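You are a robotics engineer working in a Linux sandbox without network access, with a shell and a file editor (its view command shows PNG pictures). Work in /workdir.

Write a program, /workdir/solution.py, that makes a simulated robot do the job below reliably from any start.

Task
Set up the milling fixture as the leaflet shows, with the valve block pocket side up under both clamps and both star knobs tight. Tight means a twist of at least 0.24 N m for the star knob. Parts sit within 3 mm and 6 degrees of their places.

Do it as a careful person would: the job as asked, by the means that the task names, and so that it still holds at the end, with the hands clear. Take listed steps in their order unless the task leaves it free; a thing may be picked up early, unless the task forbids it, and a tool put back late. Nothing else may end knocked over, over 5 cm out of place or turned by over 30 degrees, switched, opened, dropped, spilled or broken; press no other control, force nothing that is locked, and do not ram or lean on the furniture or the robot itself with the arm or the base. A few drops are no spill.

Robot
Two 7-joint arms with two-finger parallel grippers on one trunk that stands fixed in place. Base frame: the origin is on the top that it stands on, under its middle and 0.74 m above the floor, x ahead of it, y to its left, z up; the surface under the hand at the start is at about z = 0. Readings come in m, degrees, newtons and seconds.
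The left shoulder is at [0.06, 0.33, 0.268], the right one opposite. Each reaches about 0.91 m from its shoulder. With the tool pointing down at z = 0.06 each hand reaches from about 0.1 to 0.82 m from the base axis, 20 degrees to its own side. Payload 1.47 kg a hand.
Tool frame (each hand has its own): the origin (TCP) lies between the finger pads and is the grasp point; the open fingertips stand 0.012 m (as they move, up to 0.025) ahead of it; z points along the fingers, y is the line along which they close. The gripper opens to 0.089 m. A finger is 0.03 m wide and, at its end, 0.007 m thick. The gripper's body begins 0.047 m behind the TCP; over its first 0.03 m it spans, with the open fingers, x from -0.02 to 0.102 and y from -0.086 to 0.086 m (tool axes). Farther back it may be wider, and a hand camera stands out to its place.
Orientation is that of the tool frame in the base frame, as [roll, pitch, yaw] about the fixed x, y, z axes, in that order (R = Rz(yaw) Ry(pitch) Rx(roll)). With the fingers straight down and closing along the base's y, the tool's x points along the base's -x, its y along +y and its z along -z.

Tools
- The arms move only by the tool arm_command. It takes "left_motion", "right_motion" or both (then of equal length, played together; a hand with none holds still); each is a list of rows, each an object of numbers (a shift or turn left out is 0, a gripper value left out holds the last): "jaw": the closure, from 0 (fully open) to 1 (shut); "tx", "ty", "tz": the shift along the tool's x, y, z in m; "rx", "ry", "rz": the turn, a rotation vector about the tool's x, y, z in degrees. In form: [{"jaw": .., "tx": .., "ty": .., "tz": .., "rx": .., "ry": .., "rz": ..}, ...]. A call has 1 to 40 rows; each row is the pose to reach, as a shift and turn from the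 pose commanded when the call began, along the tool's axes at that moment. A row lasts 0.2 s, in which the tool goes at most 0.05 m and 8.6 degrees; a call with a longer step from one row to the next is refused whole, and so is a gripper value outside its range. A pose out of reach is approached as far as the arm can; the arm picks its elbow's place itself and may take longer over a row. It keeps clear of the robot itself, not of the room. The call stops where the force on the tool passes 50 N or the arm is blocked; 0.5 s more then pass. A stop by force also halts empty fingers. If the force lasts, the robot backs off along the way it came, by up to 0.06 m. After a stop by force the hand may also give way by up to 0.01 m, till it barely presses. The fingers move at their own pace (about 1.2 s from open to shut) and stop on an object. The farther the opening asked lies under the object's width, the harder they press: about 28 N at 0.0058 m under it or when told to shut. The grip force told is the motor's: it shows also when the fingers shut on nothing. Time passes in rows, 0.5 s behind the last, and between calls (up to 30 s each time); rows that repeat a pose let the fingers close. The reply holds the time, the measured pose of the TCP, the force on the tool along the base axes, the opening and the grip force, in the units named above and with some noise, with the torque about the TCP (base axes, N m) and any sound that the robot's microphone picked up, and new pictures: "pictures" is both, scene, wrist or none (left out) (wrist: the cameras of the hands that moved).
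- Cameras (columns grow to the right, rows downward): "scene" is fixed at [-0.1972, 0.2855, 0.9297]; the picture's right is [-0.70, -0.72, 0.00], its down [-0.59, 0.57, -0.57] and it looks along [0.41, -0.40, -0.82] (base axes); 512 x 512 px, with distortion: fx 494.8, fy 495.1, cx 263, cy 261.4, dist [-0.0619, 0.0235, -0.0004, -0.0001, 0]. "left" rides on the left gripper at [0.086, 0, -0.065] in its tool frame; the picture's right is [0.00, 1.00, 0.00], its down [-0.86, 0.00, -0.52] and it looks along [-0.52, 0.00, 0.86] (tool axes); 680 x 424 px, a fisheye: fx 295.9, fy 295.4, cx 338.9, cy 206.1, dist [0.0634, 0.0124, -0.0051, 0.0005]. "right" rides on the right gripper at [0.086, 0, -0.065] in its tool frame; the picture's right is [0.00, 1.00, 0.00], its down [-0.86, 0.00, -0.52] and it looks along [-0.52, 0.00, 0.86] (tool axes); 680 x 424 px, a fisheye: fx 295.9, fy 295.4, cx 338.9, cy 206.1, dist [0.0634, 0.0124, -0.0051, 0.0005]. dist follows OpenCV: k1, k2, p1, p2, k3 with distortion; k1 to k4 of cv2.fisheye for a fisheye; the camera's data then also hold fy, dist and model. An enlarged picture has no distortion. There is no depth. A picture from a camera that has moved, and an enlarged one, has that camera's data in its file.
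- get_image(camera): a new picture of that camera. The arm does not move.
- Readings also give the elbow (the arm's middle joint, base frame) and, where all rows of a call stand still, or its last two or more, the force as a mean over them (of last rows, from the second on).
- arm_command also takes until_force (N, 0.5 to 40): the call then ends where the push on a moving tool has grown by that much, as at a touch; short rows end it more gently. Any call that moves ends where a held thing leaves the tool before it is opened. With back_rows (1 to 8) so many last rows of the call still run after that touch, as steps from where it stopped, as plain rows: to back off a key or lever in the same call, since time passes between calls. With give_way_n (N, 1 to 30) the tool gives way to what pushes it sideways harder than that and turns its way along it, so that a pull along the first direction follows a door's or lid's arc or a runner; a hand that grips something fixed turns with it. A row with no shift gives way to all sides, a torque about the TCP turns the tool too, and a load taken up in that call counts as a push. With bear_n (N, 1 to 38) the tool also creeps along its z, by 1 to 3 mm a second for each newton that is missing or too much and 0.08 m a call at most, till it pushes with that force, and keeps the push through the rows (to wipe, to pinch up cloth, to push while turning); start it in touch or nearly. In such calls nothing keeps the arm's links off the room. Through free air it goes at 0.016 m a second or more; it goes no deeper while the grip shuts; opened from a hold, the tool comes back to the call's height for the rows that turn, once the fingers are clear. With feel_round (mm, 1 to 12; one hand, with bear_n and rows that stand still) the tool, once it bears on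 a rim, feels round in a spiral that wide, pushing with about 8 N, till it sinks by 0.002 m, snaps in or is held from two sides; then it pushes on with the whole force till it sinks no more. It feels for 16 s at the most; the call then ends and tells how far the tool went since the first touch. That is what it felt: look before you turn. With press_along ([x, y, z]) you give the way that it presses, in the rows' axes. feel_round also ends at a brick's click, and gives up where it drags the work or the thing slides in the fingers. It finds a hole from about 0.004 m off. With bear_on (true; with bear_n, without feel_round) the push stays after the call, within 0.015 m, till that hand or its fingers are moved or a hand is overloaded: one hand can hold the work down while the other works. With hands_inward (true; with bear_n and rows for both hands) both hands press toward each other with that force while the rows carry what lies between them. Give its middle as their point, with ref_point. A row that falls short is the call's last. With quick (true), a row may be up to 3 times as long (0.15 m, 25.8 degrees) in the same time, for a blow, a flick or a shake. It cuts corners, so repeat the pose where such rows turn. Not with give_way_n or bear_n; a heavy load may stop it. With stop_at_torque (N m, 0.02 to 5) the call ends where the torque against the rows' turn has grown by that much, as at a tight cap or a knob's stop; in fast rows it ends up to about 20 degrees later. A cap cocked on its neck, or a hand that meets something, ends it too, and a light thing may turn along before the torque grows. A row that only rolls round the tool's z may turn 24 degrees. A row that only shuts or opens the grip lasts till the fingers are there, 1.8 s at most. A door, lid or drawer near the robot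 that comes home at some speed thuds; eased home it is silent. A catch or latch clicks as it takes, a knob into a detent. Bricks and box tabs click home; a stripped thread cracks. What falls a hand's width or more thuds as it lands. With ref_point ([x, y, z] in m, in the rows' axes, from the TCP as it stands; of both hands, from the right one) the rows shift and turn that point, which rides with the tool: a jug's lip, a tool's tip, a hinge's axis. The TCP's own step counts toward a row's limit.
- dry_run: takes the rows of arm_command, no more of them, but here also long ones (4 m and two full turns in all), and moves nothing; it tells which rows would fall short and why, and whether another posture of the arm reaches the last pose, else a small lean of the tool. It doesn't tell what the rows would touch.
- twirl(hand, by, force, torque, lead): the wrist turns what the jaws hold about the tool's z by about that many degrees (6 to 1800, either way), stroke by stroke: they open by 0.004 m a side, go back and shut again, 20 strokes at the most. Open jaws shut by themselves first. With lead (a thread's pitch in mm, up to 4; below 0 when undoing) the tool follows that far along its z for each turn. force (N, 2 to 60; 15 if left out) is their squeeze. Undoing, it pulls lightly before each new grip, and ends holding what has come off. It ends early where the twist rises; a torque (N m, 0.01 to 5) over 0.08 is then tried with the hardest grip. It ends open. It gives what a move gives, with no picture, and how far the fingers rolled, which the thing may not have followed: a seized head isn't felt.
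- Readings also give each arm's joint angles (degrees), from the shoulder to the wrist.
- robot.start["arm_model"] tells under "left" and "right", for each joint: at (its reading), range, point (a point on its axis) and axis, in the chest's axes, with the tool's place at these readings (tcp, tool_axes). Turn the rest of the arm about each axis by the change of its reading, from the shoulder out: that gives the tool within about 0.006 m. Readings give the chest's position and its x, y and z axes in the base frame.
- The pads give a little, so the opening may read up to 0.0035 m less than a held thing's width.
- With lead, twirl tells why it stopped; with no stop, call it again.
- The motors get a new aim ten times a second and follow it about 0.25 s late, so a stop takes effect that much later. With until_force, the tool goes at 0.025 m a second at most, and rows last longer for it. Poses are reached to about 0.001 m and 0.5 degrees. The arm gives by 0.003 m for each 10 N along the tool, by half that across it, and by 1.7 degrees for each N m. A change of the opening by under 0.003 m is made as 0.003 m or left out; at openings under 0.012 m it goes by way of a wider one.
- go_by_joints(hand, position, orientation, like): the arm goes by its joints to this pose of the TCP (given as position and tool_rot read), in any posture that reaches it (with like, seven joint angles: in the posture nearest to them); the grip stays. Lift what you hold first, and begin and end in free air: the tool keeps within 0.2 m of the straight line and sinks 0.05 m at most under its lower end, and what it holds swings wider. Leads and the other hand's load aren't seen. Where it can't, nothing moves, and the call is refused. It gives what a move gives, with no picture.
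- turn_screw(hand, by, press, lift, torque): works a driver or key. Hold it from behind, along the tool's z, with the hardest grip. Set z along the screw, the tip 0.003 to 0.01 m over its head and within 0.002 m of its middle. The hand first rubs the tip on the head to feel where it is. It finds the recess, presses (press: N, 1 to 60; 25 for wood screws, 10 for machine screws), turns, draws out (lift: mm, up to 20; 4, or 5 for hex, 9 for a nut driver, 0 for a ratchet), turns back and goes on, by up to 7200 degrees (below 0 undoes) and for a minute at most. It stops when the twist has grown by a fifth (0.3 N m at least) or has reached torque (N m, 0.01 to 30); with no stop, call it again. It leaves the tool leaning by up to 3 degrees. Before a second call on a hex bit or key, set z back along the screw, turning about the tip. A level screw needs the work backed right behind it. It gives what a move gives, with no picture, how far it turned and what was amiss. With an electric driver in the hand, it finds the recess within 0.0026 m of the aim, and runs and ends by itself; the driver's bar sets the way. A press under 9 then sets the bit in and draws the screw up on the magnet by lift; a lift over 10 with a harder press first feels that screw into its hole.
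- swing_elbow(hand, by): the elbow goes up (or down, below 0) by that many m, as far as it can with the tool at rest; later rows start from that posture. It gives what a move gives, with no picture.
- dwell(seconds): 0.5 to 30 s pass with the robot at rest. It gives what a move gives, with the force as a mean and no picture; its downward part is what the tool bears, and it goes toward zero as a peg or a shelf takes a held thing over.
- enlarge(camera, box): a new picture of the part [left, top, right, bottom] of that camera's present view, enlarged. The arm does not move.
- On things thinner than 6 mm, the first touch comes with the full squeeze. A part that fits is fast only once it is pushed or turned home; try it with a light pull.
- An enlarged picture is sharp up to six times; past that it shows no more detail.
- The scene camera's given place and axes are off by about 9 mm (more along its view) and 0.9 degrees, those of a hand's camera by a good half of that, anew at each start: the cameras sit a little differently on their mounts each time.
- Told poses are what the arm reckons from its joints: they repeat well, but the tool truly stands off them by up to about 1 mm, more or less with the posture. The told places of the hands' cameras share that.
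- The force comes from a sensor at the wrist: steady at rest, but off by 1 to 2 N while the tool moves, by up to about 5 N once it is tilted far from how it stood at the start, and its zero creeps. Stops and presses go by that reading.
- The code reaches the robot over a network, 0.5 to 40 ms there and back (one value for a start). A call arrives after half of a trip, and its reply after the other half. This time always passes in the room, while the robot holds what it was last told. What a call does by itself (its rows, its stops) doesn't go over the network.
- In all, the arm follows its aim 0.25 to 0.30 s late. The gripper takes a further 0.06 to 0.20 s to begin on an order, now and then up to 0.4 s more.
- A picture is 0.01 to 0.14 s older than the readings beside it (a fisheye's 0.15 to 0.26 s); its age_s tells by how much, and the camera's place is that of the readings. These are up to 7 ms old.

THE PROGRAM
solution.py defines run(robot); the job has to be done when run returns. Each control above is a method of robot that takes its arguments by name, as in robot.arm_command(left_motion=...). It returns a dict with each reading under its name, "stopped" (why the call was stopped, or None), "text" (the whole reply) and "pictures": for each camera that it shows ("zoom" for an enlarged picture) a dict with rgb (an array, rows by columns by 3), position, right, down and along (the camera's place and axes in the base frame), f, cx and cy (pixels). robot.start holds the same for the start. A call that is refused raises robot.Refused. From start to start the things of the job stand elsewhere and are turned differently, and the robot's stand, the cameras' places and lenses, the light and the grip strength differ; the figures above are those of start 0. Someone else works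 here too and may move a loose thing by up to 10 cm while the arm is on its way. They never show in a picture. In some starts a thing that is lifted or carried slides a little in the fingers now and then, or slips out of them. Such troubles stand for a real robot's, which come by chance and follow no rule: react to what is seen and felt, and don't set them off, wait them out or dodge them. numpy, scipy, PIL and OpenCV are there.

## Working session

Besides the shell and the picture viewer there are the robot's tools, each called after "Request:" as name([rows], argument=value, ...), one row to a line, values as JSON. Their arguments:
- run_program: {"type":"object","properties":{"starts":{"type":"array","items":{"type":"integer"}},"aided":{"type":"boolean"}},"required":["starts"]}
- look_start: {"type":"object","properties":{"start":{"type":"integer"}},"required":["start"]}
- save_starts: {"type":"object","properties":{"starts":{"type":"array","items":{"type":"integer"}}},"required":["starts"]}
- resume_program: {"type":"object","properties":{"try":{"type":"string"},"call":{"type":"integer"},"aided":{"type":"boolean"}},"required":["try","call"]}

Start 0 reads:
clock: 0.0
left_position: [0.3161, -0.0515, 0.3862]
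left_tool_rot: [180.0, 0.0, -180.0]
left_wrist_force: [0.0, 0.0, 0.0]
left_torque: [0.0, 0.0, 0.0]
left_finger_gap: 0.089
left_grip_force: 0.1
left_joint angles: [51.7, -2.5, 4.2, 93.8, 0.2, 88.8, -124.0]
left_elbow: [0.0809, 0.2971, 0.563]
right_position: [0.4121, -0.4318, 0.3047]
right_tool_rot: [179.9, -0.1, 179.9]
right_wrist_force: [0.0, 0.0, 0.0]
right_torque: [0.0, 0.0, 0.0]
right_finger_gap: 0.089
right_grip_force: 0.0
right_joint angles: [-61.6, -28.3, 36.4, 125.3, 16.8, 78.8, 148.1]
right_elbow: [0.0392, -0.225, 0.546]
chest position: [-0.0001, -0.0001, 0.2681]
chest axes: [[1.0, 0.0, 0.0], [0.0, 1.0, 0.0], [0.0, 0.0, 1.0]]
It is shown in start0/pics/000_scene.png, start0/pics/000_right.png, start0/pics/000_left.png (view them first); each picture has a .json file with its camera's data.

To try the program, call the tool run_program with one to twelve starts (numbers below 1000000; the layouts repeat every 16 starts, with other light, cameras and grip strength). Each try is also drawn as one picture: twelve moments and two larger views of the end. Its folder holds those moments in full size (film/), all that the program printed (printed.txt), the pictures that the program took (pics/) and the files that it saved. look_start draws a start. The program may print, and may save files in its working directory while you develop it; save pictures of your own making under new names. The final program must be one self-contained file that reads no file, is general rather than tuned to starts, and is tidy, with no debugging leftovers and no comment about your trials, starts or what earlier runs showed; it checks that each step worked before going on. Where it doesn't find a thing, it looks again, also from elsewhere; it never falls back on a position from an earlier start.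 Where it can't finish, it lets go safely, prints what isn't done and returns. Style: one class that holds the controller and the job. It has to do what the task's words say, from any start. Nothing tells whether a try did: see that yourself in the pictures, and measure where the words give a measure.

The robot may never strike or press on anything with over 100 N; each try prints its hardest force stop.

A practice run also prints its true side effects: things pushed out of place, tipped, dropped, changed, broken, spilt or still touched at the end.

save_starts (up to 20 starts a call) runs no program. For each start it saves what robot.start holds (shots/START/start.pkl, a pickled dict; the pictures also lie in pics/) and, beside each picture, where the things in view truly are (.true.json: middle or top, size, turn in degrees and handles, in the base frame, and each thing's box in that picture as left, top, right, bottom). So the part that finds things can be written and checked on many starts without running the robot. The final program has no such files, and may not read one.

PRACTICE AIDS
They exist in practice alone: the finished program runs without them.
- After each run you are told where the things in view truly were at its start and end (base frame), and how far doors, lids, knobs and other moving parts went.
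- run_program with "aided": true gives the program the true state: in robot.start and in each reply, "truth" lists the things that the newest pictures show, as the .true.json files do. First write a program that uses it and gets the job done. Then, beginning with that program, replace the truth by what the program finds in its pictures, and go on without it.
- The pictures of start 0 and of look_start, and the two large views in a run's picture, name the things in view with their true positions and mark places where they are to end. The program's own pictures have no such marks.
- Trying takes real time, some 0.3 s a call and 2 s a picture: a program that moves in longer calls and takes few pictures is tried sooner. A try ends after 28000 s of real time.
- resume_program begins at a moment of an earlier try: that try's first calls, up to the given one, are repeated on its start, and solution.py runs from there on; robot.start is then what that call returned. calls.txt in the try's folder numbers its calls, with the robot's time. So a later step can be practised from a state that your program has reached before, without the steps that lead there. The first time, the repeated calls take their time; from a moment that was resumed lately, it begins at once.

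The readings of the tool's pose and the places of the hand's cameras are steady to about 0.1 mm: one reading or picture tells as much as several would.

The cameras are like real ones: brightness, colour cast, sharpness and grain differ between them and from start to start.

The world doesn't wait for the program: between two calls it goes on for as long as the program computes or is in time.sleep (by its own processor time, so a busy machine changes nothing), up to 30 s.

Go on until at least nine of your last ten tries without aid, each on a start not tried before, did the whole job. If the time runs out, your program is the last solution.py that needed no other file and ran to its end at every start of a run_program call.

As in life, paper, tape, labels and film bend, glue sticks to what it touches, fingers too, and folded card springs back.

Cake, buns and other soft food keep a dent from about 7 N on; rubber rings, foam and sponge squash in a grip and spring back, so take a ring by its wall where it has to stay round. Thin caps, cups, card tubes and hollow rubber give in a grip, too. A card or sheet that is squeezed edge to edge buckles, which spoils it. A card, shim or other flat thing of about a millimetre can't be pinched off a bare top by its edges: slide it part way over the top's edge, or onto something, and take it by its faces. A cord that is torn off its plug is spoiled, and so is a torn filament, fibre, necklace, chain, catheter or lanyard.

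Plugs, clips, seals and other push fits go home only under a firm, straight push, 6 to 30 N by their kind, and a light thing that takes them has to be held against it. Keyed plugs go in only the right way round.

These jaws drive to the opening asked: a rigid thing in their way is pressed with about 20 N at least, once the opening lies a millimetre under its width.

```bash
cd /workdir; ls -laR . | head -50; cat start0/pics/*.json; nproc; free -g; python3 -V
```

```text
.:
total 16
drwxr-xr-x  4 agent agent 4096 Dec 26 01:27 .
drwxr-xr-x 22 root  root  4096 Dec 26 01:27 ..
drwxr-xr-x  2 agent agent 4096 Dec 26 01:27 pics
drwxr-xr-x  3 agent agent 4096 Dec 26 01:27 start0

./pics:
total 8
drwxr-xr-x 2 agent agent 4096 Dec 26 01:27 .
drwxr-xr-x 4 agent agent 4096 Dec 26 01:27 ..

./start0:
total 12
drwxr-xr-x 3 agent agent 4096 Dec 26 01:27 .
drwxr-xr-x 4 agent agent 4096 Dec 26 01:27 ..
drwxr-xr-x 2 agent agent 4096 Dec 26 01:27 pics

./start0/pics:
total 1104
drwxr-xr-x 2 agent agent   4096 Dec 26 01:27 .
drwxr-xr-x 3 agent agent   4096 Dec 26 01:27 ..
-rw-r--r-- 1 agent agent    274 Jan  1  1970 000_left.json
-rw-r--r-- 1 agent agent 343262 Jan  1  1970 000_left.png
-rw-r--r-- 1 agent agent    271 Jan  1  1970 000_right.json
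-rw-r--r-- 1 agent agent 348365 Jan  1  1970 000_right.png
-rw-r--r-- 1 agent agent    280 Jan  1  1970 000_scene.json
-rw-r--r-- 1 agent agent 411755 Jan  1  1970 000_scene.png
{"position": [0.2304, -0.0522, 0.4515], "right": [-0.0004, 1.0, -0.0008], "down": [0.8559, 0.0009, 0.5171], "along": [0.5171, -0.0004, -0.8559], "f": 295.9, "cx": 338.9, "cy": 206.1, "fy": 295.4, "dist": [0.0634, 0.0124, -0.0051, 0.0005], "model": "fisheye", "age_s": 0.216}{"position": [0.326, -0.4327, 0.3686], "right": [0.0016, 1.0, 0.0019], "down": [0.8568, -0.0023, 0.5156], "along": [0.5156, 0.0007, -0.8568], "f": 295.9, "cx": 338.9, "cy": 206.1, "fy": 295.4, "dist": [0.0634, 0.0124, -0.0051, 0.0005], "model": "fisheye", "age_s": 0.218}{"position": [-0.1972, 0.2855, 0.9297], "right": [-0.6982, -0.7159, 0.0], "down": [-0.5866, 0.5722, -0.5731], "along": [0.4103, -0.4002, -0.8195], "f": 494.8, "cx": 263.0, "cy": 261.4, "fy": 495.1, "dist": [-0.0619, 0.0235, -0.0004, -0.0001, 0], "model": "radial", "age_s": 0.045}2
               total        used        free      shared  buff/cache   available
Mem:               3           0           3           0           0           3
Swap:              0           0           0
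Python 3.13.15
```

View /workdir/start0/pics/000_scene.png

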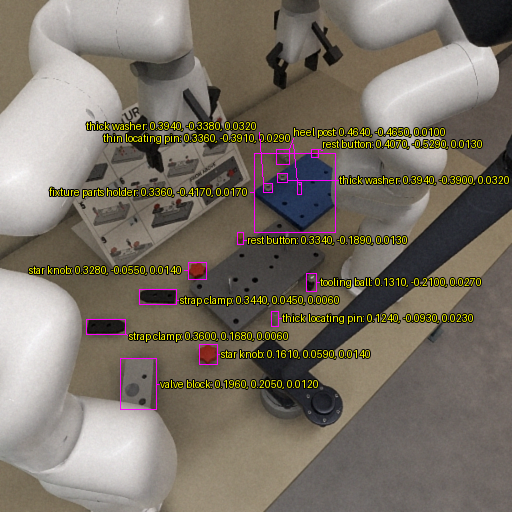

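View /workdir/start0/pics/000_right.png

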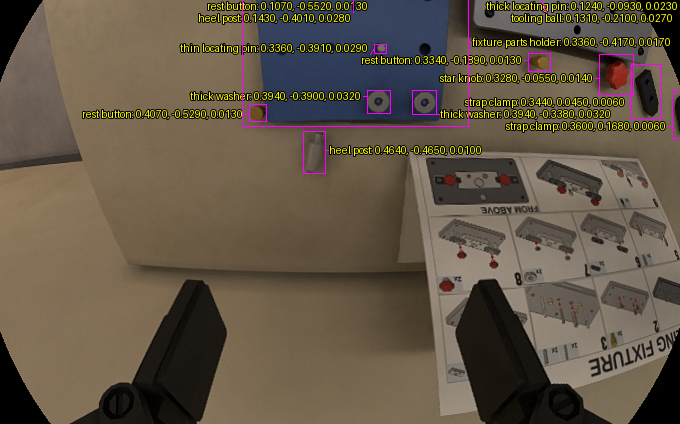

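View /workdir/start0/pics/000_left.png

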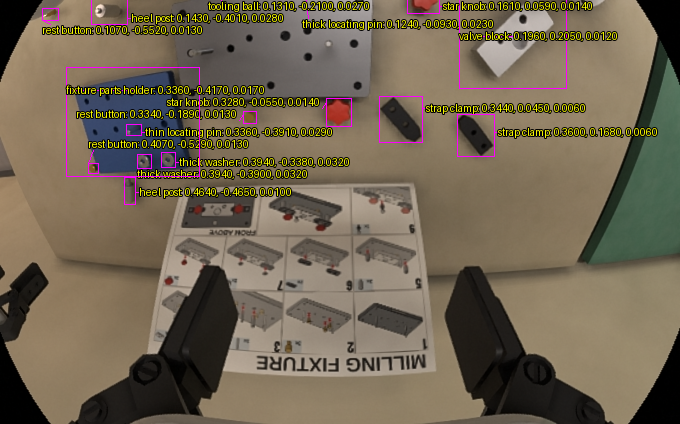

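Request:
save_starts(starts=[0,1,2,3,4,5,6,7,8,9,10,11,12,13,14,15])

```text
shots/0: start.pkl, pics/000_scene.true.json, pics/000_right.true.json, pics/000_left.true.json
shots/1: start.pkl, pics/000_scene.true.json, pics/000_right.true.json, pics/000_left.true.json
shots/2: start.pkl, pics/000_scene.true.json, pics/000_right.true.json, pics/000_left.true.json
shots/3: start.pkl, pics/000_scene.true.json, pics/000_right.true.json, pics/000_left.true.json
shots/4: start.pkl, pics/000_scene.true.json, pics/000_right.true.json, pics/000_left.true.json
shots/5: start.pkl, pics/000_scene.true.json, pics/000_right.true.json, pics/000_left.true.json
shots/6: start.pkl, pics/000_scene.true.json, pics/000_right.true.json, pics/000_left.true.json
shots/7: start.pkl, pics/000_scene.true.json, pics/000_right.true.json, pics/000_left.true.json
shots/8: start.pkl, pics/000_scene.true.json, pics/000_right.true.json, pics/000_left.true.json
shots/9: start.pkl, pics/000_scene.true.json, pics/000_right.true.json, pics/000_left.true.json
shots/10: start.pkl, pics/000_scene.true.json, pics/000_right.true.json, pics/000_left.true.json
shots/11: start.pkl, pics/000_scene.true.json, pics/000_right.true.json, pics/000_left.true.json
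shots/12: start.pkl, pics/000_scene.true.json, pics/000_right.true.json, pics/000_left.true.json
shots/13: start.pkl, pics/000_scene.true.json, pics/000_right.true.json, pics/000_left.true.json
shots/14: start.pkl, pics/000_scene.true.json, pics/000_right.true.json, pics/000_left.true.json
shots/15: start.pkl, pics/000_scene.true.json, pics/000_right.true.json, pics/000_left.true.json
```

Request:
look_start(start=1)

```text
clock: 0.0
left_position: [0.39, -0.0338, 0.2968]
left_tool_rot: [-180.0, 0.0, 180.0]
left_wrist_force: [0.0, 0.0, 0.0]
left_torque: [0.0, 0.0, 0.0]
left_finger_gap: 0.0888
left_grip_force: 0.1
left_joint angles: [43.3, 2.3, 4.6, 102.8, -0.2, 74.8, -132.1]
left_elbow: [0.104, 0.2828, 0.5589]
right_position: [0.4432, -0.4625, 0.282]
right_tool_rot: [-180.0, 0.0, 180.0]
right_wrist_force: [0.0, 0.0, 0.0]
right_torque: [0.0, 0.0, 0.0]
right_finger_gap: 0.0888
right_grip_force: 0.1
right_joint angles: [-64.2, -18.7, 39.6, 122.3, 12.4, 72.7, 150.1]
right_elbow: [0.0659, -0.265, 0.559]
chest position: [-0.0001, -0.0, 0.2679]
chest axes: [[1.0, 0.0, 0.0], [0.0, 1.0, 0.0], [0.0, 0.0, 1.0]]
pictures: runs/002_start1/pics/000_scene.png, runs/002_start1/pics/000_right.png, runs/002_start1/pics/000_left.png
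```

```bash
cd /workdir; ls -R shots/0 runs; cat shots/0/pics/000_scene.true.json; echo; python3 -c "
import pickle
d=pickle.load(open('shots/0/start.pkl','rb'))
for k,v in d.items():
    if k=='pictures':
        for c,p in v.items(): print(c,{a:(b if a!='rgb' else b.shape) for a,b in p.items()})
    else: print(k,repr(v))
"; pip list 2>/dev/null
```

```text
runs:
002_start1

runs/002_start1:
pics

runs/002_start1/pics:
000_left.json
000_left.png
000_right.json
000_right.png
000_scene.json
000_scene.png

shots/0:
pics
start.pkl

shots/0/pics:
000_left.json
000_left.png
000_left.true.json
000_right.json
000_right.png
000_right.true.json
000_scene.json
000_scene.png
000_scene.true.json
{"time_s": 0.0, "things": [{"name": "rest button", "centre": [0.334, -0.189, 0.013], "size": [0.016, 0.016, 0.025], "yaw": 49.0, "tilt": 0, "foot_top_z": [0.0, 0.025], "box": [237, 232, 243, 244]}, {"name": "rest button", "centre": [0.107, -0.552, 0.013], "size": [0.016, 0.016, 0.025], "yaw": 30.0, "tilt": 0, "foot_top_z": [0.0, 0.025]}, {"name": "rest button", "centre": [0.407, -0.529, 0.013], "size": [0.016, 0.016, 0.025], "yaw": -77.0, "tilt": 0, "foot_top_z": [0.0, 0.025], "box": [311, 149, 318, 157]}, {"name": "thick locating pin", "centre": [0.124, -0.093, 0.023], "size": [0.012, 0.012, 0.046], "yaw": -91.0, "tilt": 0, "foot_top_z": [0.0, 0.046], "box": [271, 311, 278, 326]}, {"name": "thin locating pin", "centre": [0.336, -0.391, 0.029], "size": [0.008, 0.008, 0.046], "yaw": -89.0, "tilt": 0, "foot_top_z": [0.006, 0.052], "box": [297, 182, 301, 194]}, {"name": "tooling ball", "centre": [0.131, -0.21, 0.027], "size": [0.018, 0.018, 0.055], "yaw": 47.0, "tilt": 0, "foot_top_z": [0.0, 0.055], "box": [306, 273, 316, 291]}, {"name": "valve block", "centre": [0.196, 0.205, 0.012], "size":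 [0.13, 0.056, 0.024], "yaw": -41.0, "tilt": 0, "foot_top_z": [0.0, 0.024], "box": [120, 358, 156, 409]}, {"name": "heel post", "centre": [0.464, -0.465, 0.01], "size": [0.02, 0.02, 0.056], "yaw": -105.0, "tilt": 90, "foot_top_z": [-0.004, 0.024], "box": [276, 149, 289, 164]}, {"name": "strap clamp", "centre": [0.344, 0.045, 0.006], "size": [0.076, 0.028, 0.012], "yaw": -136.0, "tilt": 0, "foot_top_z": [0.0, 0.012], "box": [139, 289, 176, 304]}, {"name": "thick washer", "centre": [0.394, -0.338, 0.032], "size": [0.024, 0.024, 0.006], "yaw": -89.0, "tilt": 0, "foot_top_z": [0.029, 0.035], "box": [263, 183, 272, 192]}, {"name": "heel post", "centre": [0.143, -0.401, 0.028], "size": [0.02, 0.02, 0.056], "yaw": -108.0, "tilt": 0, "foot_top_z": [0.0, 0.056]}, {"name": "strap clamp", "centre": [0.36, 0.168, 0.006], "size": [0.076, 0.028, 0.012], "yaw": 47.0, "tilt": 0, "foot_top_z": [0.0, 0.012], "box": [86, 319, 125, 334]}, {"name": "thick washer", "centre": [0.394, -0.39, 0.032], "size": [0.024, 0.024, 0.006], "yaw": -89.0, "tilt": 0, "foot_top_z": [0.029, 0.035], "box": [277, 173, 287, 182]}, {"name": "star knob", "centre": [0.328, -0.055, 0.014], "size": [0.035, 0.04, 0.028], "yaw": 31.0, "tilt": 0, "foot_top_z": [0.0, 0.028], "box": [188, 262, 206, 279]}, {"name": "star knob", "centre": [0.161, 0.059, 0.014], "size": [0.035, 0.04, 0.028], "yaw": -13.0, "tilt": 0, "foot_top_z": [0.0, 0.028], "box": [199, 344, 217, 364]}, {"name": "fixture parts holder", "centre": [0.336, -0.417, 0.017], "size": [0.206, 0.166, 0.033], "yaw": -89.0, "tilt": 0, "foot_top_z": [0.0, 0.033], "box": [254, 153, 335, 232]}]}
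stopped None
text 'clock: 0.0\nleft_position: [0.3161, -0.0515, 0.3862]\nleft_tool_rot: [180.0, 0.0, -180.0]\nleft_wrist_force: [0.0, 0.0, 0.0]\nleft_torque: [0.0, 0.0, 0.0]\nleft_finger_gap: 0.089\nleft_grip_force: 0.1\nleft_joint angles: [51.7, -2.5, 4.2, 93.8, 0.2, 88.8, -124.0]\nleft_elbow: [0.0809, 0.2971, 0.563]\nright_position: [0.4121, -0.4318, 0.3047]\nright_tool_rot: [179.9, -0.1, 179.9]\nright_wrist_force: [0.0, 0.0, 0.0]\nright_torque: [0.0, 0.0, 0.0]\nright_finger_gap: 0.089\nright_grip_force: 0.0\nright_joint angles: [-61.6, -28.3, 36.4, 125.3, 16.8, 78.8, 148.1]\nright_elbow: [0.0392, -0.225, 0.546]\nchest position: [-0.0001, -0.0001, 0.2681]\nchest axes: [[1.0, 0.0, 0.0], [0.0, 1.0, 0.0], [0.0, 0.0, 1.0]]'
clock 0.0
left_position [0.3161, -0.0515, 0.3862]
left_tool_rot [180.0, 0.0, -180.0]
left_wrist_force [0.0, 0.0, 0.0]
left_torque [0.0, 0.0, 0.0]
left_finger_gap 0.089
left_grip_force 0.1
left_joint angles [51.7, -2.5, 4.2, 93.8, 0.2, 88.8, -124.0]
left_elbow [0.0809, 0.2971, 0.563]
right_position [0.4121, -0.4318, 0.3047]
right_tool_rot [179.9, -0.1, 179.9]
right_wrist_force [0.0, 0.0, 0.0]
right_torque [0.0, 0.0, 0.0]
right_finger_gap 0.089
right_grip_force 0.0
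right_joint angles [-61.6, -28.3, 36.4, 125.3, 16.8, 78.8, 148.1]
right_elbow [0.0392, -0.225, 0.546]
chest position [-0.0001, -0.0001, 0.2681]
chest axes [[1.0, 0.0, 0.0], [0.0, 1.0, 0.0], [0.0, 0.0, 1.0]]
scene {'position': array([-0.1972,  0.2855,  0.9297]), 'right': array([-0.6982, -0.7159,  0.    ]), 'down': array([-0.5866,  0.5722, -0.5731]), 'along': array([ 0.4103, -0.4002, -0.8195]), 'f': 494.8, 'cx': 263.0, 'cy': 261.4, 'fy': 495.1, 'dist': array([-0.0619,  0.0235, -0.0004, -0.0001,  0.    ]), 'model': 'radial', 'age_s': 0.045, 'rgb': (512, 512, 3)}
right {'position': array([ 0.326 , -0.4327,  0.3686]), 'right': array([0.0016, 1.    , 0.0019]), 'down': array([ 0.8568, -0.0023,  0.5156]), 'along': array([ 5.156e-01,  7.000e-04, -8.568e-01]), 'f': 295.9, 'cx': 338.9, 'cy': 206.1, 'fy': 295.4, 'dist': array([ 0.0634,  0.0124, -0.0051,  0.0005]), 'model': 'fisheye', 'age_s': 0.218, 'rgb': (424, 680, 3)}
left {'position': array([ 0.2304, -0.0522,  0.4515]), 'right': array([-4.e-04,  1.e+00, -8.e-04]), 'down': array([0.8559, 0.0009, 0.5171]), 'along': array([ 5.171e-01, -4.000e-04, -8.559e-01]), 'f': 295.9, 'cx': 338.9, 'cy': 206.1, 'fy': 295.4, 'dist': array([ 0.0634,  0.0124, -0.0051,  0.0005]), 'model': 'fisheye', 'age_s': 0.216, 'rgb': (424, 680, 3)}
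arm_model {'left': {'at': [51.75, -2.54, 4.24, 93.77, 0.18, 88.76, -124.04], 'range': [[-175.0, 175.0], [-116.0, 118.0], [-175.0, 175.0], [-3.0, 181.0], [-175.0, 175.0], [-95.0, 178.0], [-175.0, 175.0]], 'point': [[0.06, 0.33, 0.0], [0.06, 0.33, 0.0], [0.0519, 0.3402, 0.2927], [0.0813, 0.2967, 0.2951], [0.2736, 0.0114, 0.3652], [0.2736, 0.0114, 0.3652], [0.3161, -0.0516, 0.2682]], 'axis': [[0.0, 0.0, -1.0], [0.7853, 0.6191, 0.0], [0.0275, -0.0349, -0.999], [0.8289, 0.5593, 0.0033], [-0.5593, 0.8287, 0.0216], [0.8289, 0.5594, 0.0002], [-0.0002, -0.0001, 1.0]], 'slides': [False, False, False, False, False, False, False], 'tcp': [0.3161, -0.0516, 0.1184], 'tool_axes': [[-1.0, 0.0005, -0.0002], [0.0005, 1.0, 0.0001], [0.0002, 0.0001, -1.0]]}, 'right': {'at': [-61.64, -28.34, 36.44, 125.27, 16.8, 78.81, 148.13], 'range': [[-175.0, 175.0], [-116.0, 118.0], [-175.0, 175.0], [-3.0, 181.0], [-175.0, 175.0], [-95.0, 178.0], [-175.0, 175.0]], 'point': [[0.06, -0.33, 0.0], [0.06, -0.33, 0.0], [-0.0061, -0.2076, 0.2579], [0.039, -0.2255, 0.278], [0.348, -0.3923, 0.2835], [0.348, -0.3923, 0.2835], [0.4123, -0.4323, 0.1863]], 'axis': [[0.0, 0.0, 1.0], [0.88, 0.475, 0.0], [-0.2255, 0.4177, 0.8801], [0.4596, 0.8422, -0.282], [0.8316, -0.5195, -0.1964], [0.5301, 0.8479, 0.0015], [-0.0012, 0.0025, -1.0]], 'slides': [False, False, False, False, False, False, False], 'tcp': [0.4122, -0.4319, 0.0365], 'tool_axes': [[-1.0, 0.0025, 0.0012], [0.0025, 1.0, 0.0025], [-0.0012, 0.0025, -1.0]]}}
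```

View /workdir/runs/002_start1/pics/000_scene.png

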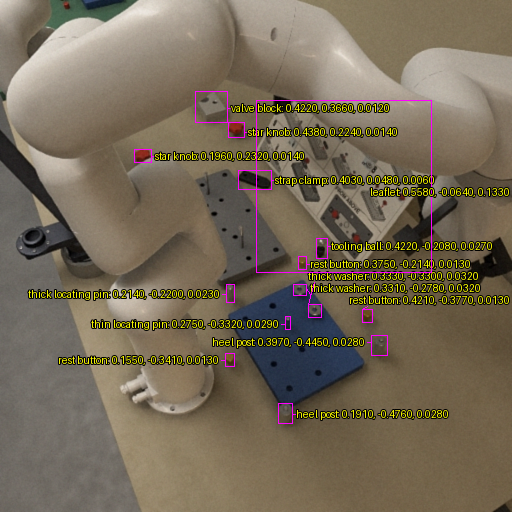

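```bash
cd /workdir; mkdir -p tmp; cat > tmp/mont.py <<'E'
import pickle,cv2,numpy as np,json,glob
for g in range(4):
    rows=[]
    for s in range(4*g,4*g+4):
        d=pickle.load(open(f'shots/{s}/start.pkl','rb'))
        p=d['pictures']
        a=cv2.resize(p['scene']['rgb'],(424,424))
        rows.append(np.hstack([a,p['left']['rgb'],p['right']['rgb']]))
    cv2.imwrite(f'tmp/m{g}.png',np.vstack(rows)[...,::-1])
for s in range(16):
    T={}
    for f in glob.glob(f'shots/{s}/pics/*.true.json'):
        for t in json.load(open(f))['things']:
            T[(t['name'],tuple(t['centre']))]=t
    d=pickle.load(open(f'shots/{s}/start.pkl','rb'))
    print('==',s,d['left_position'],d['right_position'],d['pictures']['scene']['position'])
    for k in sorted(T):
        t=T[k]; print('   ',t['name'],t['centre'],t['size'],t['yaw'],t['tilt'],t['foot_top_z'],{a:b for a,b in t.items() if a not in('name','centre','size','yaw','tilt','foot_top_z','box')} or '')
E
python3 tmp/mont.py > tmp/all.txt; head -110 tmp/all.txt; python3 -c "import scipy,cv2,numpy;print(scipy.__version__,cv2.__version__,numpy.__version__)"; ls $(python3 -c "import numpy,os;print(os.path.dirname(os.path.dirname(numpy.__file__)))")
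```

```text
== 0 [0.3161, -0.0515, 0.3862] [0.4121, -0.4318, 0.3047] [-0.1972  0.2855  0.9297]
    fixture parts holder [0.336, -0.417, 0.017] [0.206, 0.166, 0.033] -89.0 0 [0.0, 0.033] 
    heel post [0.143, -0.401, 0.028] [0.02, 0.02, 0.056] -108.0 0 [0.0, 0.056] 
    heel post [0.464, -0.465, 0.01] [0.02, 0.02, 0.056] -105.0 90 [-0.004, 0.024] 
    rest button [0.107, -0.552, 0.013] [0.016, 0.016, 0.025] 30.0 0 [0.0, 0.025] 
    rest button [0.334, -0.189, 0.013] [0.016, 0.016, 0.025] 49.0 0 [0.0, 0.025] 
    rest button [0.407, -0.529, 0.013] [0.016, 0.016, 0.025] -77.0 0 [0.0, 0.025] 
    star knob [0.161, 0.059, 0.014] [0.035, 0.04, 0.028] -13.0 0 [0.0, 0.028] 
    star knob [0.328, -0.055, 0.014] [0.035, 0.04, 0.028] 31.0 0 [0.0, 0.028] 
    strap clamp [0.344, 0.045, 0.006] [0.076, 0.028, 0.012] -136.0 0 [0.0, 0.012] 
    strap clamp [0.36, 0.168, 0.006] [0.076, 0.028, 0.012] 47.0 0 [0.0, 0.012] 
    thick locating pin [0.124, -0.093, 0.023] [0.012, 0.012, 0.046] -91.0 0 [0.0, 0.046] 
    thick washer [0.394, -0.39, 0.032] [0.024, 0.024, 0.006] -89.0 0 [0.029, 0.035] 
    thick washer [0.394, -0.338, 0.032] [0.024, 0.024, 0.006] -89.0 0 [0.029, 0.035] 
    thin locating pin [0.336, -0.391, 0.029] [0.008, 0.008, 0.046] -89.0 0 [0.006, 0.052] 
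    tooling ball [0.131, -0.21, 0.027] [0.018, 0.018, 0.055] 47.0 0 [0.0, 0.055] 
    valve block [0.196, 0.205, 0.012] [0.13, 0.056, 0.024] -41.0 0 [0.0, 0.024] 
== 1 [0.39, -0.0338, 0.2968] [0.4432, -0.4625, 0.282] [ 0.0081 -0.727   0.8281]
    heel post [0.191, -0.476, 0.028] [0.02, 0.02, 0.056] -95.0 0 [0.0, 0.056] 
    heel post [0.397, -0.445, 0.028] [0.02, 0.02, 0.056] 2.0 0 [0.0, 0.056] 
    leaflet [0.558, -0.064, 0.133] [0.42, 0.193, 0.265] -88.0 0 [0.0, 0.265] 
    rest button [0.155, -0.341, 0.013] [0.016, 0.016, 0.025] -136.0 0 [0.0, 0.025] 
    rest button [0.375, -0.214, 0.013] [0.016, 0.016, 0.025] -96.0 0 [0.0, 0.025] 
    rest button [0.421, -0.377, 0.013] [0.016, 0.016, 0.025] 175.0 0 [0.0, 0.025] 
    star knob [0.196, 0.232, 0.014] [0.035, 0.04, 0.028] -130.0 0 [0.0, 0.028] 
    star knob [0.438, 0.224, 0.014] [0.035, 0.04, 0.028] -160.0 0 [0.0, 0.028] 
    strap clamp [0.163, 0.096, 0.006] [0.076, 0.028, 0.012] -114.0 0 [0.0, 0.012] 
    strap clamp [0.403, 0.048, 0.006] [0.076, 0.028, 0.012] 125.0 0 [0.0, 0.012] 
    thick locating pin [0.214, -0.22, 0.023] [0.012, 0.012, 0.046] -97.0 0 [0.0, 0.046] 
    thick washer [0.331, -0.278, 0.032] [0.024, 0.024, 0.006] -88.0 0 [0.029, 0.035] 
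    thick washer [0.333, -0.33, 0.032] [0.024, 0.024, 0.006] -88.0 0 [0.029, 0.035] 
    thin locating pin [0.275, -0.332, 0.029] [0.008, 0.008, 0.046] -88.0 0 [0.006, 0.052] 
    tooling ball [0.422, -0.208, 0.027] [0.018, 0.018, 0.055] 38.0 0 [0.0, 0.055] 
    valve block [0.422, 0.366, 0.012] [0.13, 0.056, 0.024] 88.0 0 [0.0, 0.024] 
== 2 [0.3814, 0.0888, 0.3152] [0.3992, -0.2347, 0.3288] [-0.0345 -0.0441  1.0797]
    heel post [0.185, 0.002, 0.028] [0.02, 0.02, 0.056] 54.0 0 [0.0, 0.056] 
    heel post [0.41, -0.069, 0.028] [0.02, 0.02, 0.056] -59.0 0 [0.0, 0.056] 
    leaflet [0.589, 0.036, 0.133] [0.42, 0.193, 0.265] -92.0 0 [0.0, 0.265] 
    rest button [0.155, -0.345, 0.013] [0.016, 0.016, 0.025] 146.0 0 [0.0, 0.025] 
    rest button [0.397, -0.335, 0.013] [0.016, 0.016, 0.025] -7.0 0 [0.0, 0.025] 
    rest button [0.455, 0.02, 0.013] [0.016, 0.016, 0.025] -155.0 0 [0.0, 0.025] 
    star knob [0.379, 0.058, 0.014] [0.035, 0.04, 0.028] -177.0 0 [0.0, 0.028] 
    star knob [0.385, 0.405, 0.014] [0.035, 0.04, 0.028] 39.0 0 [0.0, 0.028] 
    strap clamp [0.393, 0.22, 0.006] [0.076, 0.028, 0.012] 159.0 0 [0.0, 0.012] 
    strap clamp [0.463, 0.336, 0.006] [0.076, 0.028, 0.012] 59.0 0 [0.0, 0.012] 
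    thick locating pin [0.133, -0.16, 0.023] [0.012, 0.012, 0.046] 112.0 0 [0.0, 0.046] 
    thick washer [0.353, -0.214, 0.032] [0.024, 0.024, 0.006] -90.0 0 [0.029, 0.035] 
    thick washer [0.353, -0.162, 0.032] [0.024, 0.024, 0.006] -90.0 0 [0.029, 0.035] 
    thin locating pin [0.295, -0.214, 0.029] [0.008, 0.008, 0.046] -90.0 0 [0.006, 0.052] 
    tooling ball [0.224, -0.113, 0.027] [0.018, 0.018, 0.055] -109.0 0 [0.0, 0.055] 
    valve block [0.233, 0.263, 0.012] [0.13, 0.056, 0.024] 87.0 0 [0.0, 0.024] 
== 3 [0.368, 0.5138, 0.3813] [0.4553, 0.0839, 0.3051] [-0.4618 -0.3806  1.1143]
    heel post [0.217, -0.113, 0.028] [0.02, 0.02, 0.056] 174.0 0 [0.0, 0.056] 
    heel post [0.219, 0.063, 0.028] [0.02, 0.02, 0.056] -87.0 0 [0.0, 0.056] 
    leaflet [0.537, 0.307, 0.133] [0.42, 0.193, 0.265] -84.0 0 [0.0, 0.265] 
    rest button [0.094, -0.007, 0.013] [0.016, 0.016, 0.025] 123.0 0 [0.0, 0.025] 
    rest button [0.265, 0.149, 0.013] [0.016, 0.016, 0.025] -143.0 0 [0.0, 0.025] 
    rest button [0.336, 0.27, 0.013] [0.016, 0.016, 0.025] 160.0 0 [0.0, 0.025] 
    star knob [0.334, 0.4, 0.014] [0.035, 0.04, 0.028] 130.0 0 [0.0, 0.028] 
    star knob [0.376, 0.624, 0.014] [0.035, 0.04, 0.028] 62.0 0 [0.0, 0.028] 
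    strap clamp [0.162, 0.718, 0.006] [0.076, 0.028, 0.012] -68.0 0 [0.0, 0.012] 
    strap clamp [0.344, 0.494, 0.006] [0.076, 0.028, 0.012] -21.0 0 [0.0, 0.012] 
    thick locating pin [0.415, -0.055, 0.023] [0.012, 0.012, 0.046] -165.0 0 [0.0, 0.046] 
    thick washer [0.368, 0.097, 0.032] [0.024, 0.024, 0.006] -87.0 0 [0.029, 0.035] 
    thick washer [0.371, 0.045, 0.032] [0.024, 0.024, 0.006] -87.0 0 [0.029, 0.035] 
    thin locating pin [0.313, 0.042, 0.029] [0.008, 0.008, 0.046] -87.0 0 [0.006, 0.052] 
    tooling ball [0.167, 0.141, 0.027] [0.018, 0.018, 0.055] -178.0 0 [0.0, 0.055] 
    valve block [0.05, 0.513, 0.012] [0.13, 0.056, 0.024] -82.0 0 [0.0, 0.024] 
== 4 [0.3183, -0.035, 0.386] [0.0683, -0.7305, 0.3528] [-0.4262 -0.6897  0.8109]
    fixture parts holder [0.17, -0.558, 0.017] [0.206, 0.166, 0.033] -97.0 0 [0.0, 0.033] 
    heel post [0.066, -0.624, 0.028] [0.02, 0.02, 0.056] 121.0 0 [0.0, 0.056] 
    heel post [0.175, -0.324, 0.028] [0.02, 0.02, 0.056] 95.0 0 [0.0, 0.056] 
    rest button [0.089, -0.453, 0.013] [0.016, 0.016, 0.025] 151.0 0 [0.0, 0.025] 
    rest button [0.378, -0.23, 0.013] [0.016, 0.016, 0.025] -10.0 0 [0.0, 0.025] 
    rest button [0.433, -0.518, 0.013] [0.016, 0.016, 0.025] -74.0 0 [0.0, 0.025] 
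    star knob [0.353, 0.019, 0.014] [0.035, 0.04, 0.028] -145.0 0 [0.0, 0.028] 
    star knob [0.38, -0.283, 0.014] [0.035, 0.04, 0.028] -98.0 0 [0.0, 0.028] 
    strap clamp [0.239, -0.039, 0.006] [0.076, 0.028, 0.012] 18.0 0 [0.0, 0.012] 
    strap clamp [0.249, 0.151, 0.006] [0.076, 0.028, 0.012] -85.0 0 [0.0, 0.012] 
    thick locating pin [0.061, -0.531, 0.006] [0.012, 0.012, 0.046] -82.0 90 [-0.001, 0.013] 
    thick washer [0.231, -0.54, 0.032] [0.024, 0.024, 0.006] -97.0 0 [0.029, 0.035] 
    thick washer [0.238, -0.488, 0.032] [0.024, 0.024, 0.006] -97.0 0 [0.029, 0.035] 
    thin locating pin [0.173, -0.532, 0.029] [0.008, 0.008, 0.046] -97.0 0 [0.006, 0.052] 
    tooling ball [0.255, -0.64, 0.027] [0.018, 0.018, 0.055] -75.0 0 [0.0, 0.055] 
    valve block [0.158, 0.043, 0.012] [0.13, 0.056, 0.024] -175.0 0 [0.0, 0.024] 
== 5 [0.394, 0.2424, 0.3128] [0.3729, -0.1194, 0.349] [-0.2049 -0.2741  0.9054]
    heel post [0.171, 0.118, 0.028] [0.02, 0.02, 0.056] 69.0 0 [0.0, 0.056] 
    heel post [0.396, -0.023, 0.028] [0.02, 0.02, 0.056] -90.0 0 [0.0, 0.056] 
    leaflet [0.609, 0.116, 0.133] [0.42, 0.193, 0.265] -92.0 0 [0.0, 0.265] 
    rest button [0.179, 0.21, 0.013] [0.016, 0.016, 0.025] 17.0 0 [0.0, 0.025] 
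    rest button [0.208, -0.274, 0.013] [0.016, 0.016, 0.025] -140.0 0 [0.0, 0.025] 
    rest button [0.268, -0.28, 0.013] [0.016, 0.016, 0.025] 156.0 0 [0.0, 0.025] 
    star knob [0.409, 0.209, 0.014] [0.035, 0.04, 0.028] 149.0 0 [0.0, 0.028] 
    star knob [0.531, 0.466, 0.014] [0.035, 0.04, 0.028] -69.0 0 [0.0, 0.028] 
    strap clamp [0.266, 0.345, 0.006] [0.076, 0.028, 0.012] -46.0 0 [0.0, 0.012] 
    strap clamp [0.374, 0.332, 0.006] [0.076, 0.028, 0.012] -168.0 0 [0.0, 0.012] 
    thick locating pin [0.123, -0.039, 0.023] [0.012, 0.012, 0.046] 100.0 0 [0.0, 0.046] 
    thick washer [0.353, -0.114, 0.032] [0.024, 0.024, 0.006] -90.0 0 [0.029, 0.035] 
    thick washer [0.353, -0.062, 0.032] [0.024, 0.024, 0.006] -90.0 0 [0.029, 0.035] 
    thin locating pin [0.295, -0.114, 0.029] [0.008, 0.008, 0.046] -90.0 0 [0.006, 0.052] 
    tooling ball [0.149, 0.044, 0.027] [0.018, 0.018, 0.055] -25.0 0 [0.0, 0.055] 
    valve block [0.178, 0.526, 0.012] [0.13, 0.056, 0.024] 34.0 0 [0.0, 0.024] 
== 6 [0.4623, 0.0022, 0.3228] [0.4596, -0.4251, 0.3231] [ 0.0442 -0.8506  0.6687]
    heel post [0.146, -0.208, 0.028] [0.02, 0.02, 0.056] -164.0 0 [0.0, 0.056] 
    heel post [0.366, -0.188, 0.028] [0.02, 0.02, 0.056] 32.0 0 [0.0, 0.056] 
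    leaflet [0.574, 0.047, 0.133] [0.42, 0.193, 0.265] -87.0 0 [0.0, 0.265] 
    rest button [0.165, -0.155, 0.013] [0.016, 0.016, 0.025] 161.0 0 [0.0, 0.025] 
    rest button [0.175, -0.282, 0.013] [0.016, 0.016, 0.025] -47.0 0 [0.0, 0.025] 
    rest button [0.379, -0.457, 0.013] [0.016, 0.016, 0.025] 3.0 0 [0.0, 0.025] 
    star knob [0.32, 0.114, 0.014] [0.035, 0.04, 0.028] -81.0 0 [0.0, 0.028] 
1.16.1 4.12.0 2.3.5
OpenGL
PIL
__pycache__
absl
absl_py-2.2.2.dist-info
etils
etils-1.12.0.dist-info
fsspec
fsspec-2024.12.0.dist-info
glfw
glfw-2.10.0.dist-info
importlib_resources
importlib_resources-6.4.4.dist-info
mujoco
mujoco-3.10.0.dist-info
mujoco.libs
numpy
numpy-2.3.5.dist-info
numpy.libs
pillow-12.3.0.dist-info
pillow.libs
pyopengl-3.1.10.dist-info
scipy
scipy-1.16.1.dist-info
scipy.libs
typing_extensions-4.15.0.dist-info
typing_extensions.py
zipp
zipp-3.21.0.dist-info
```

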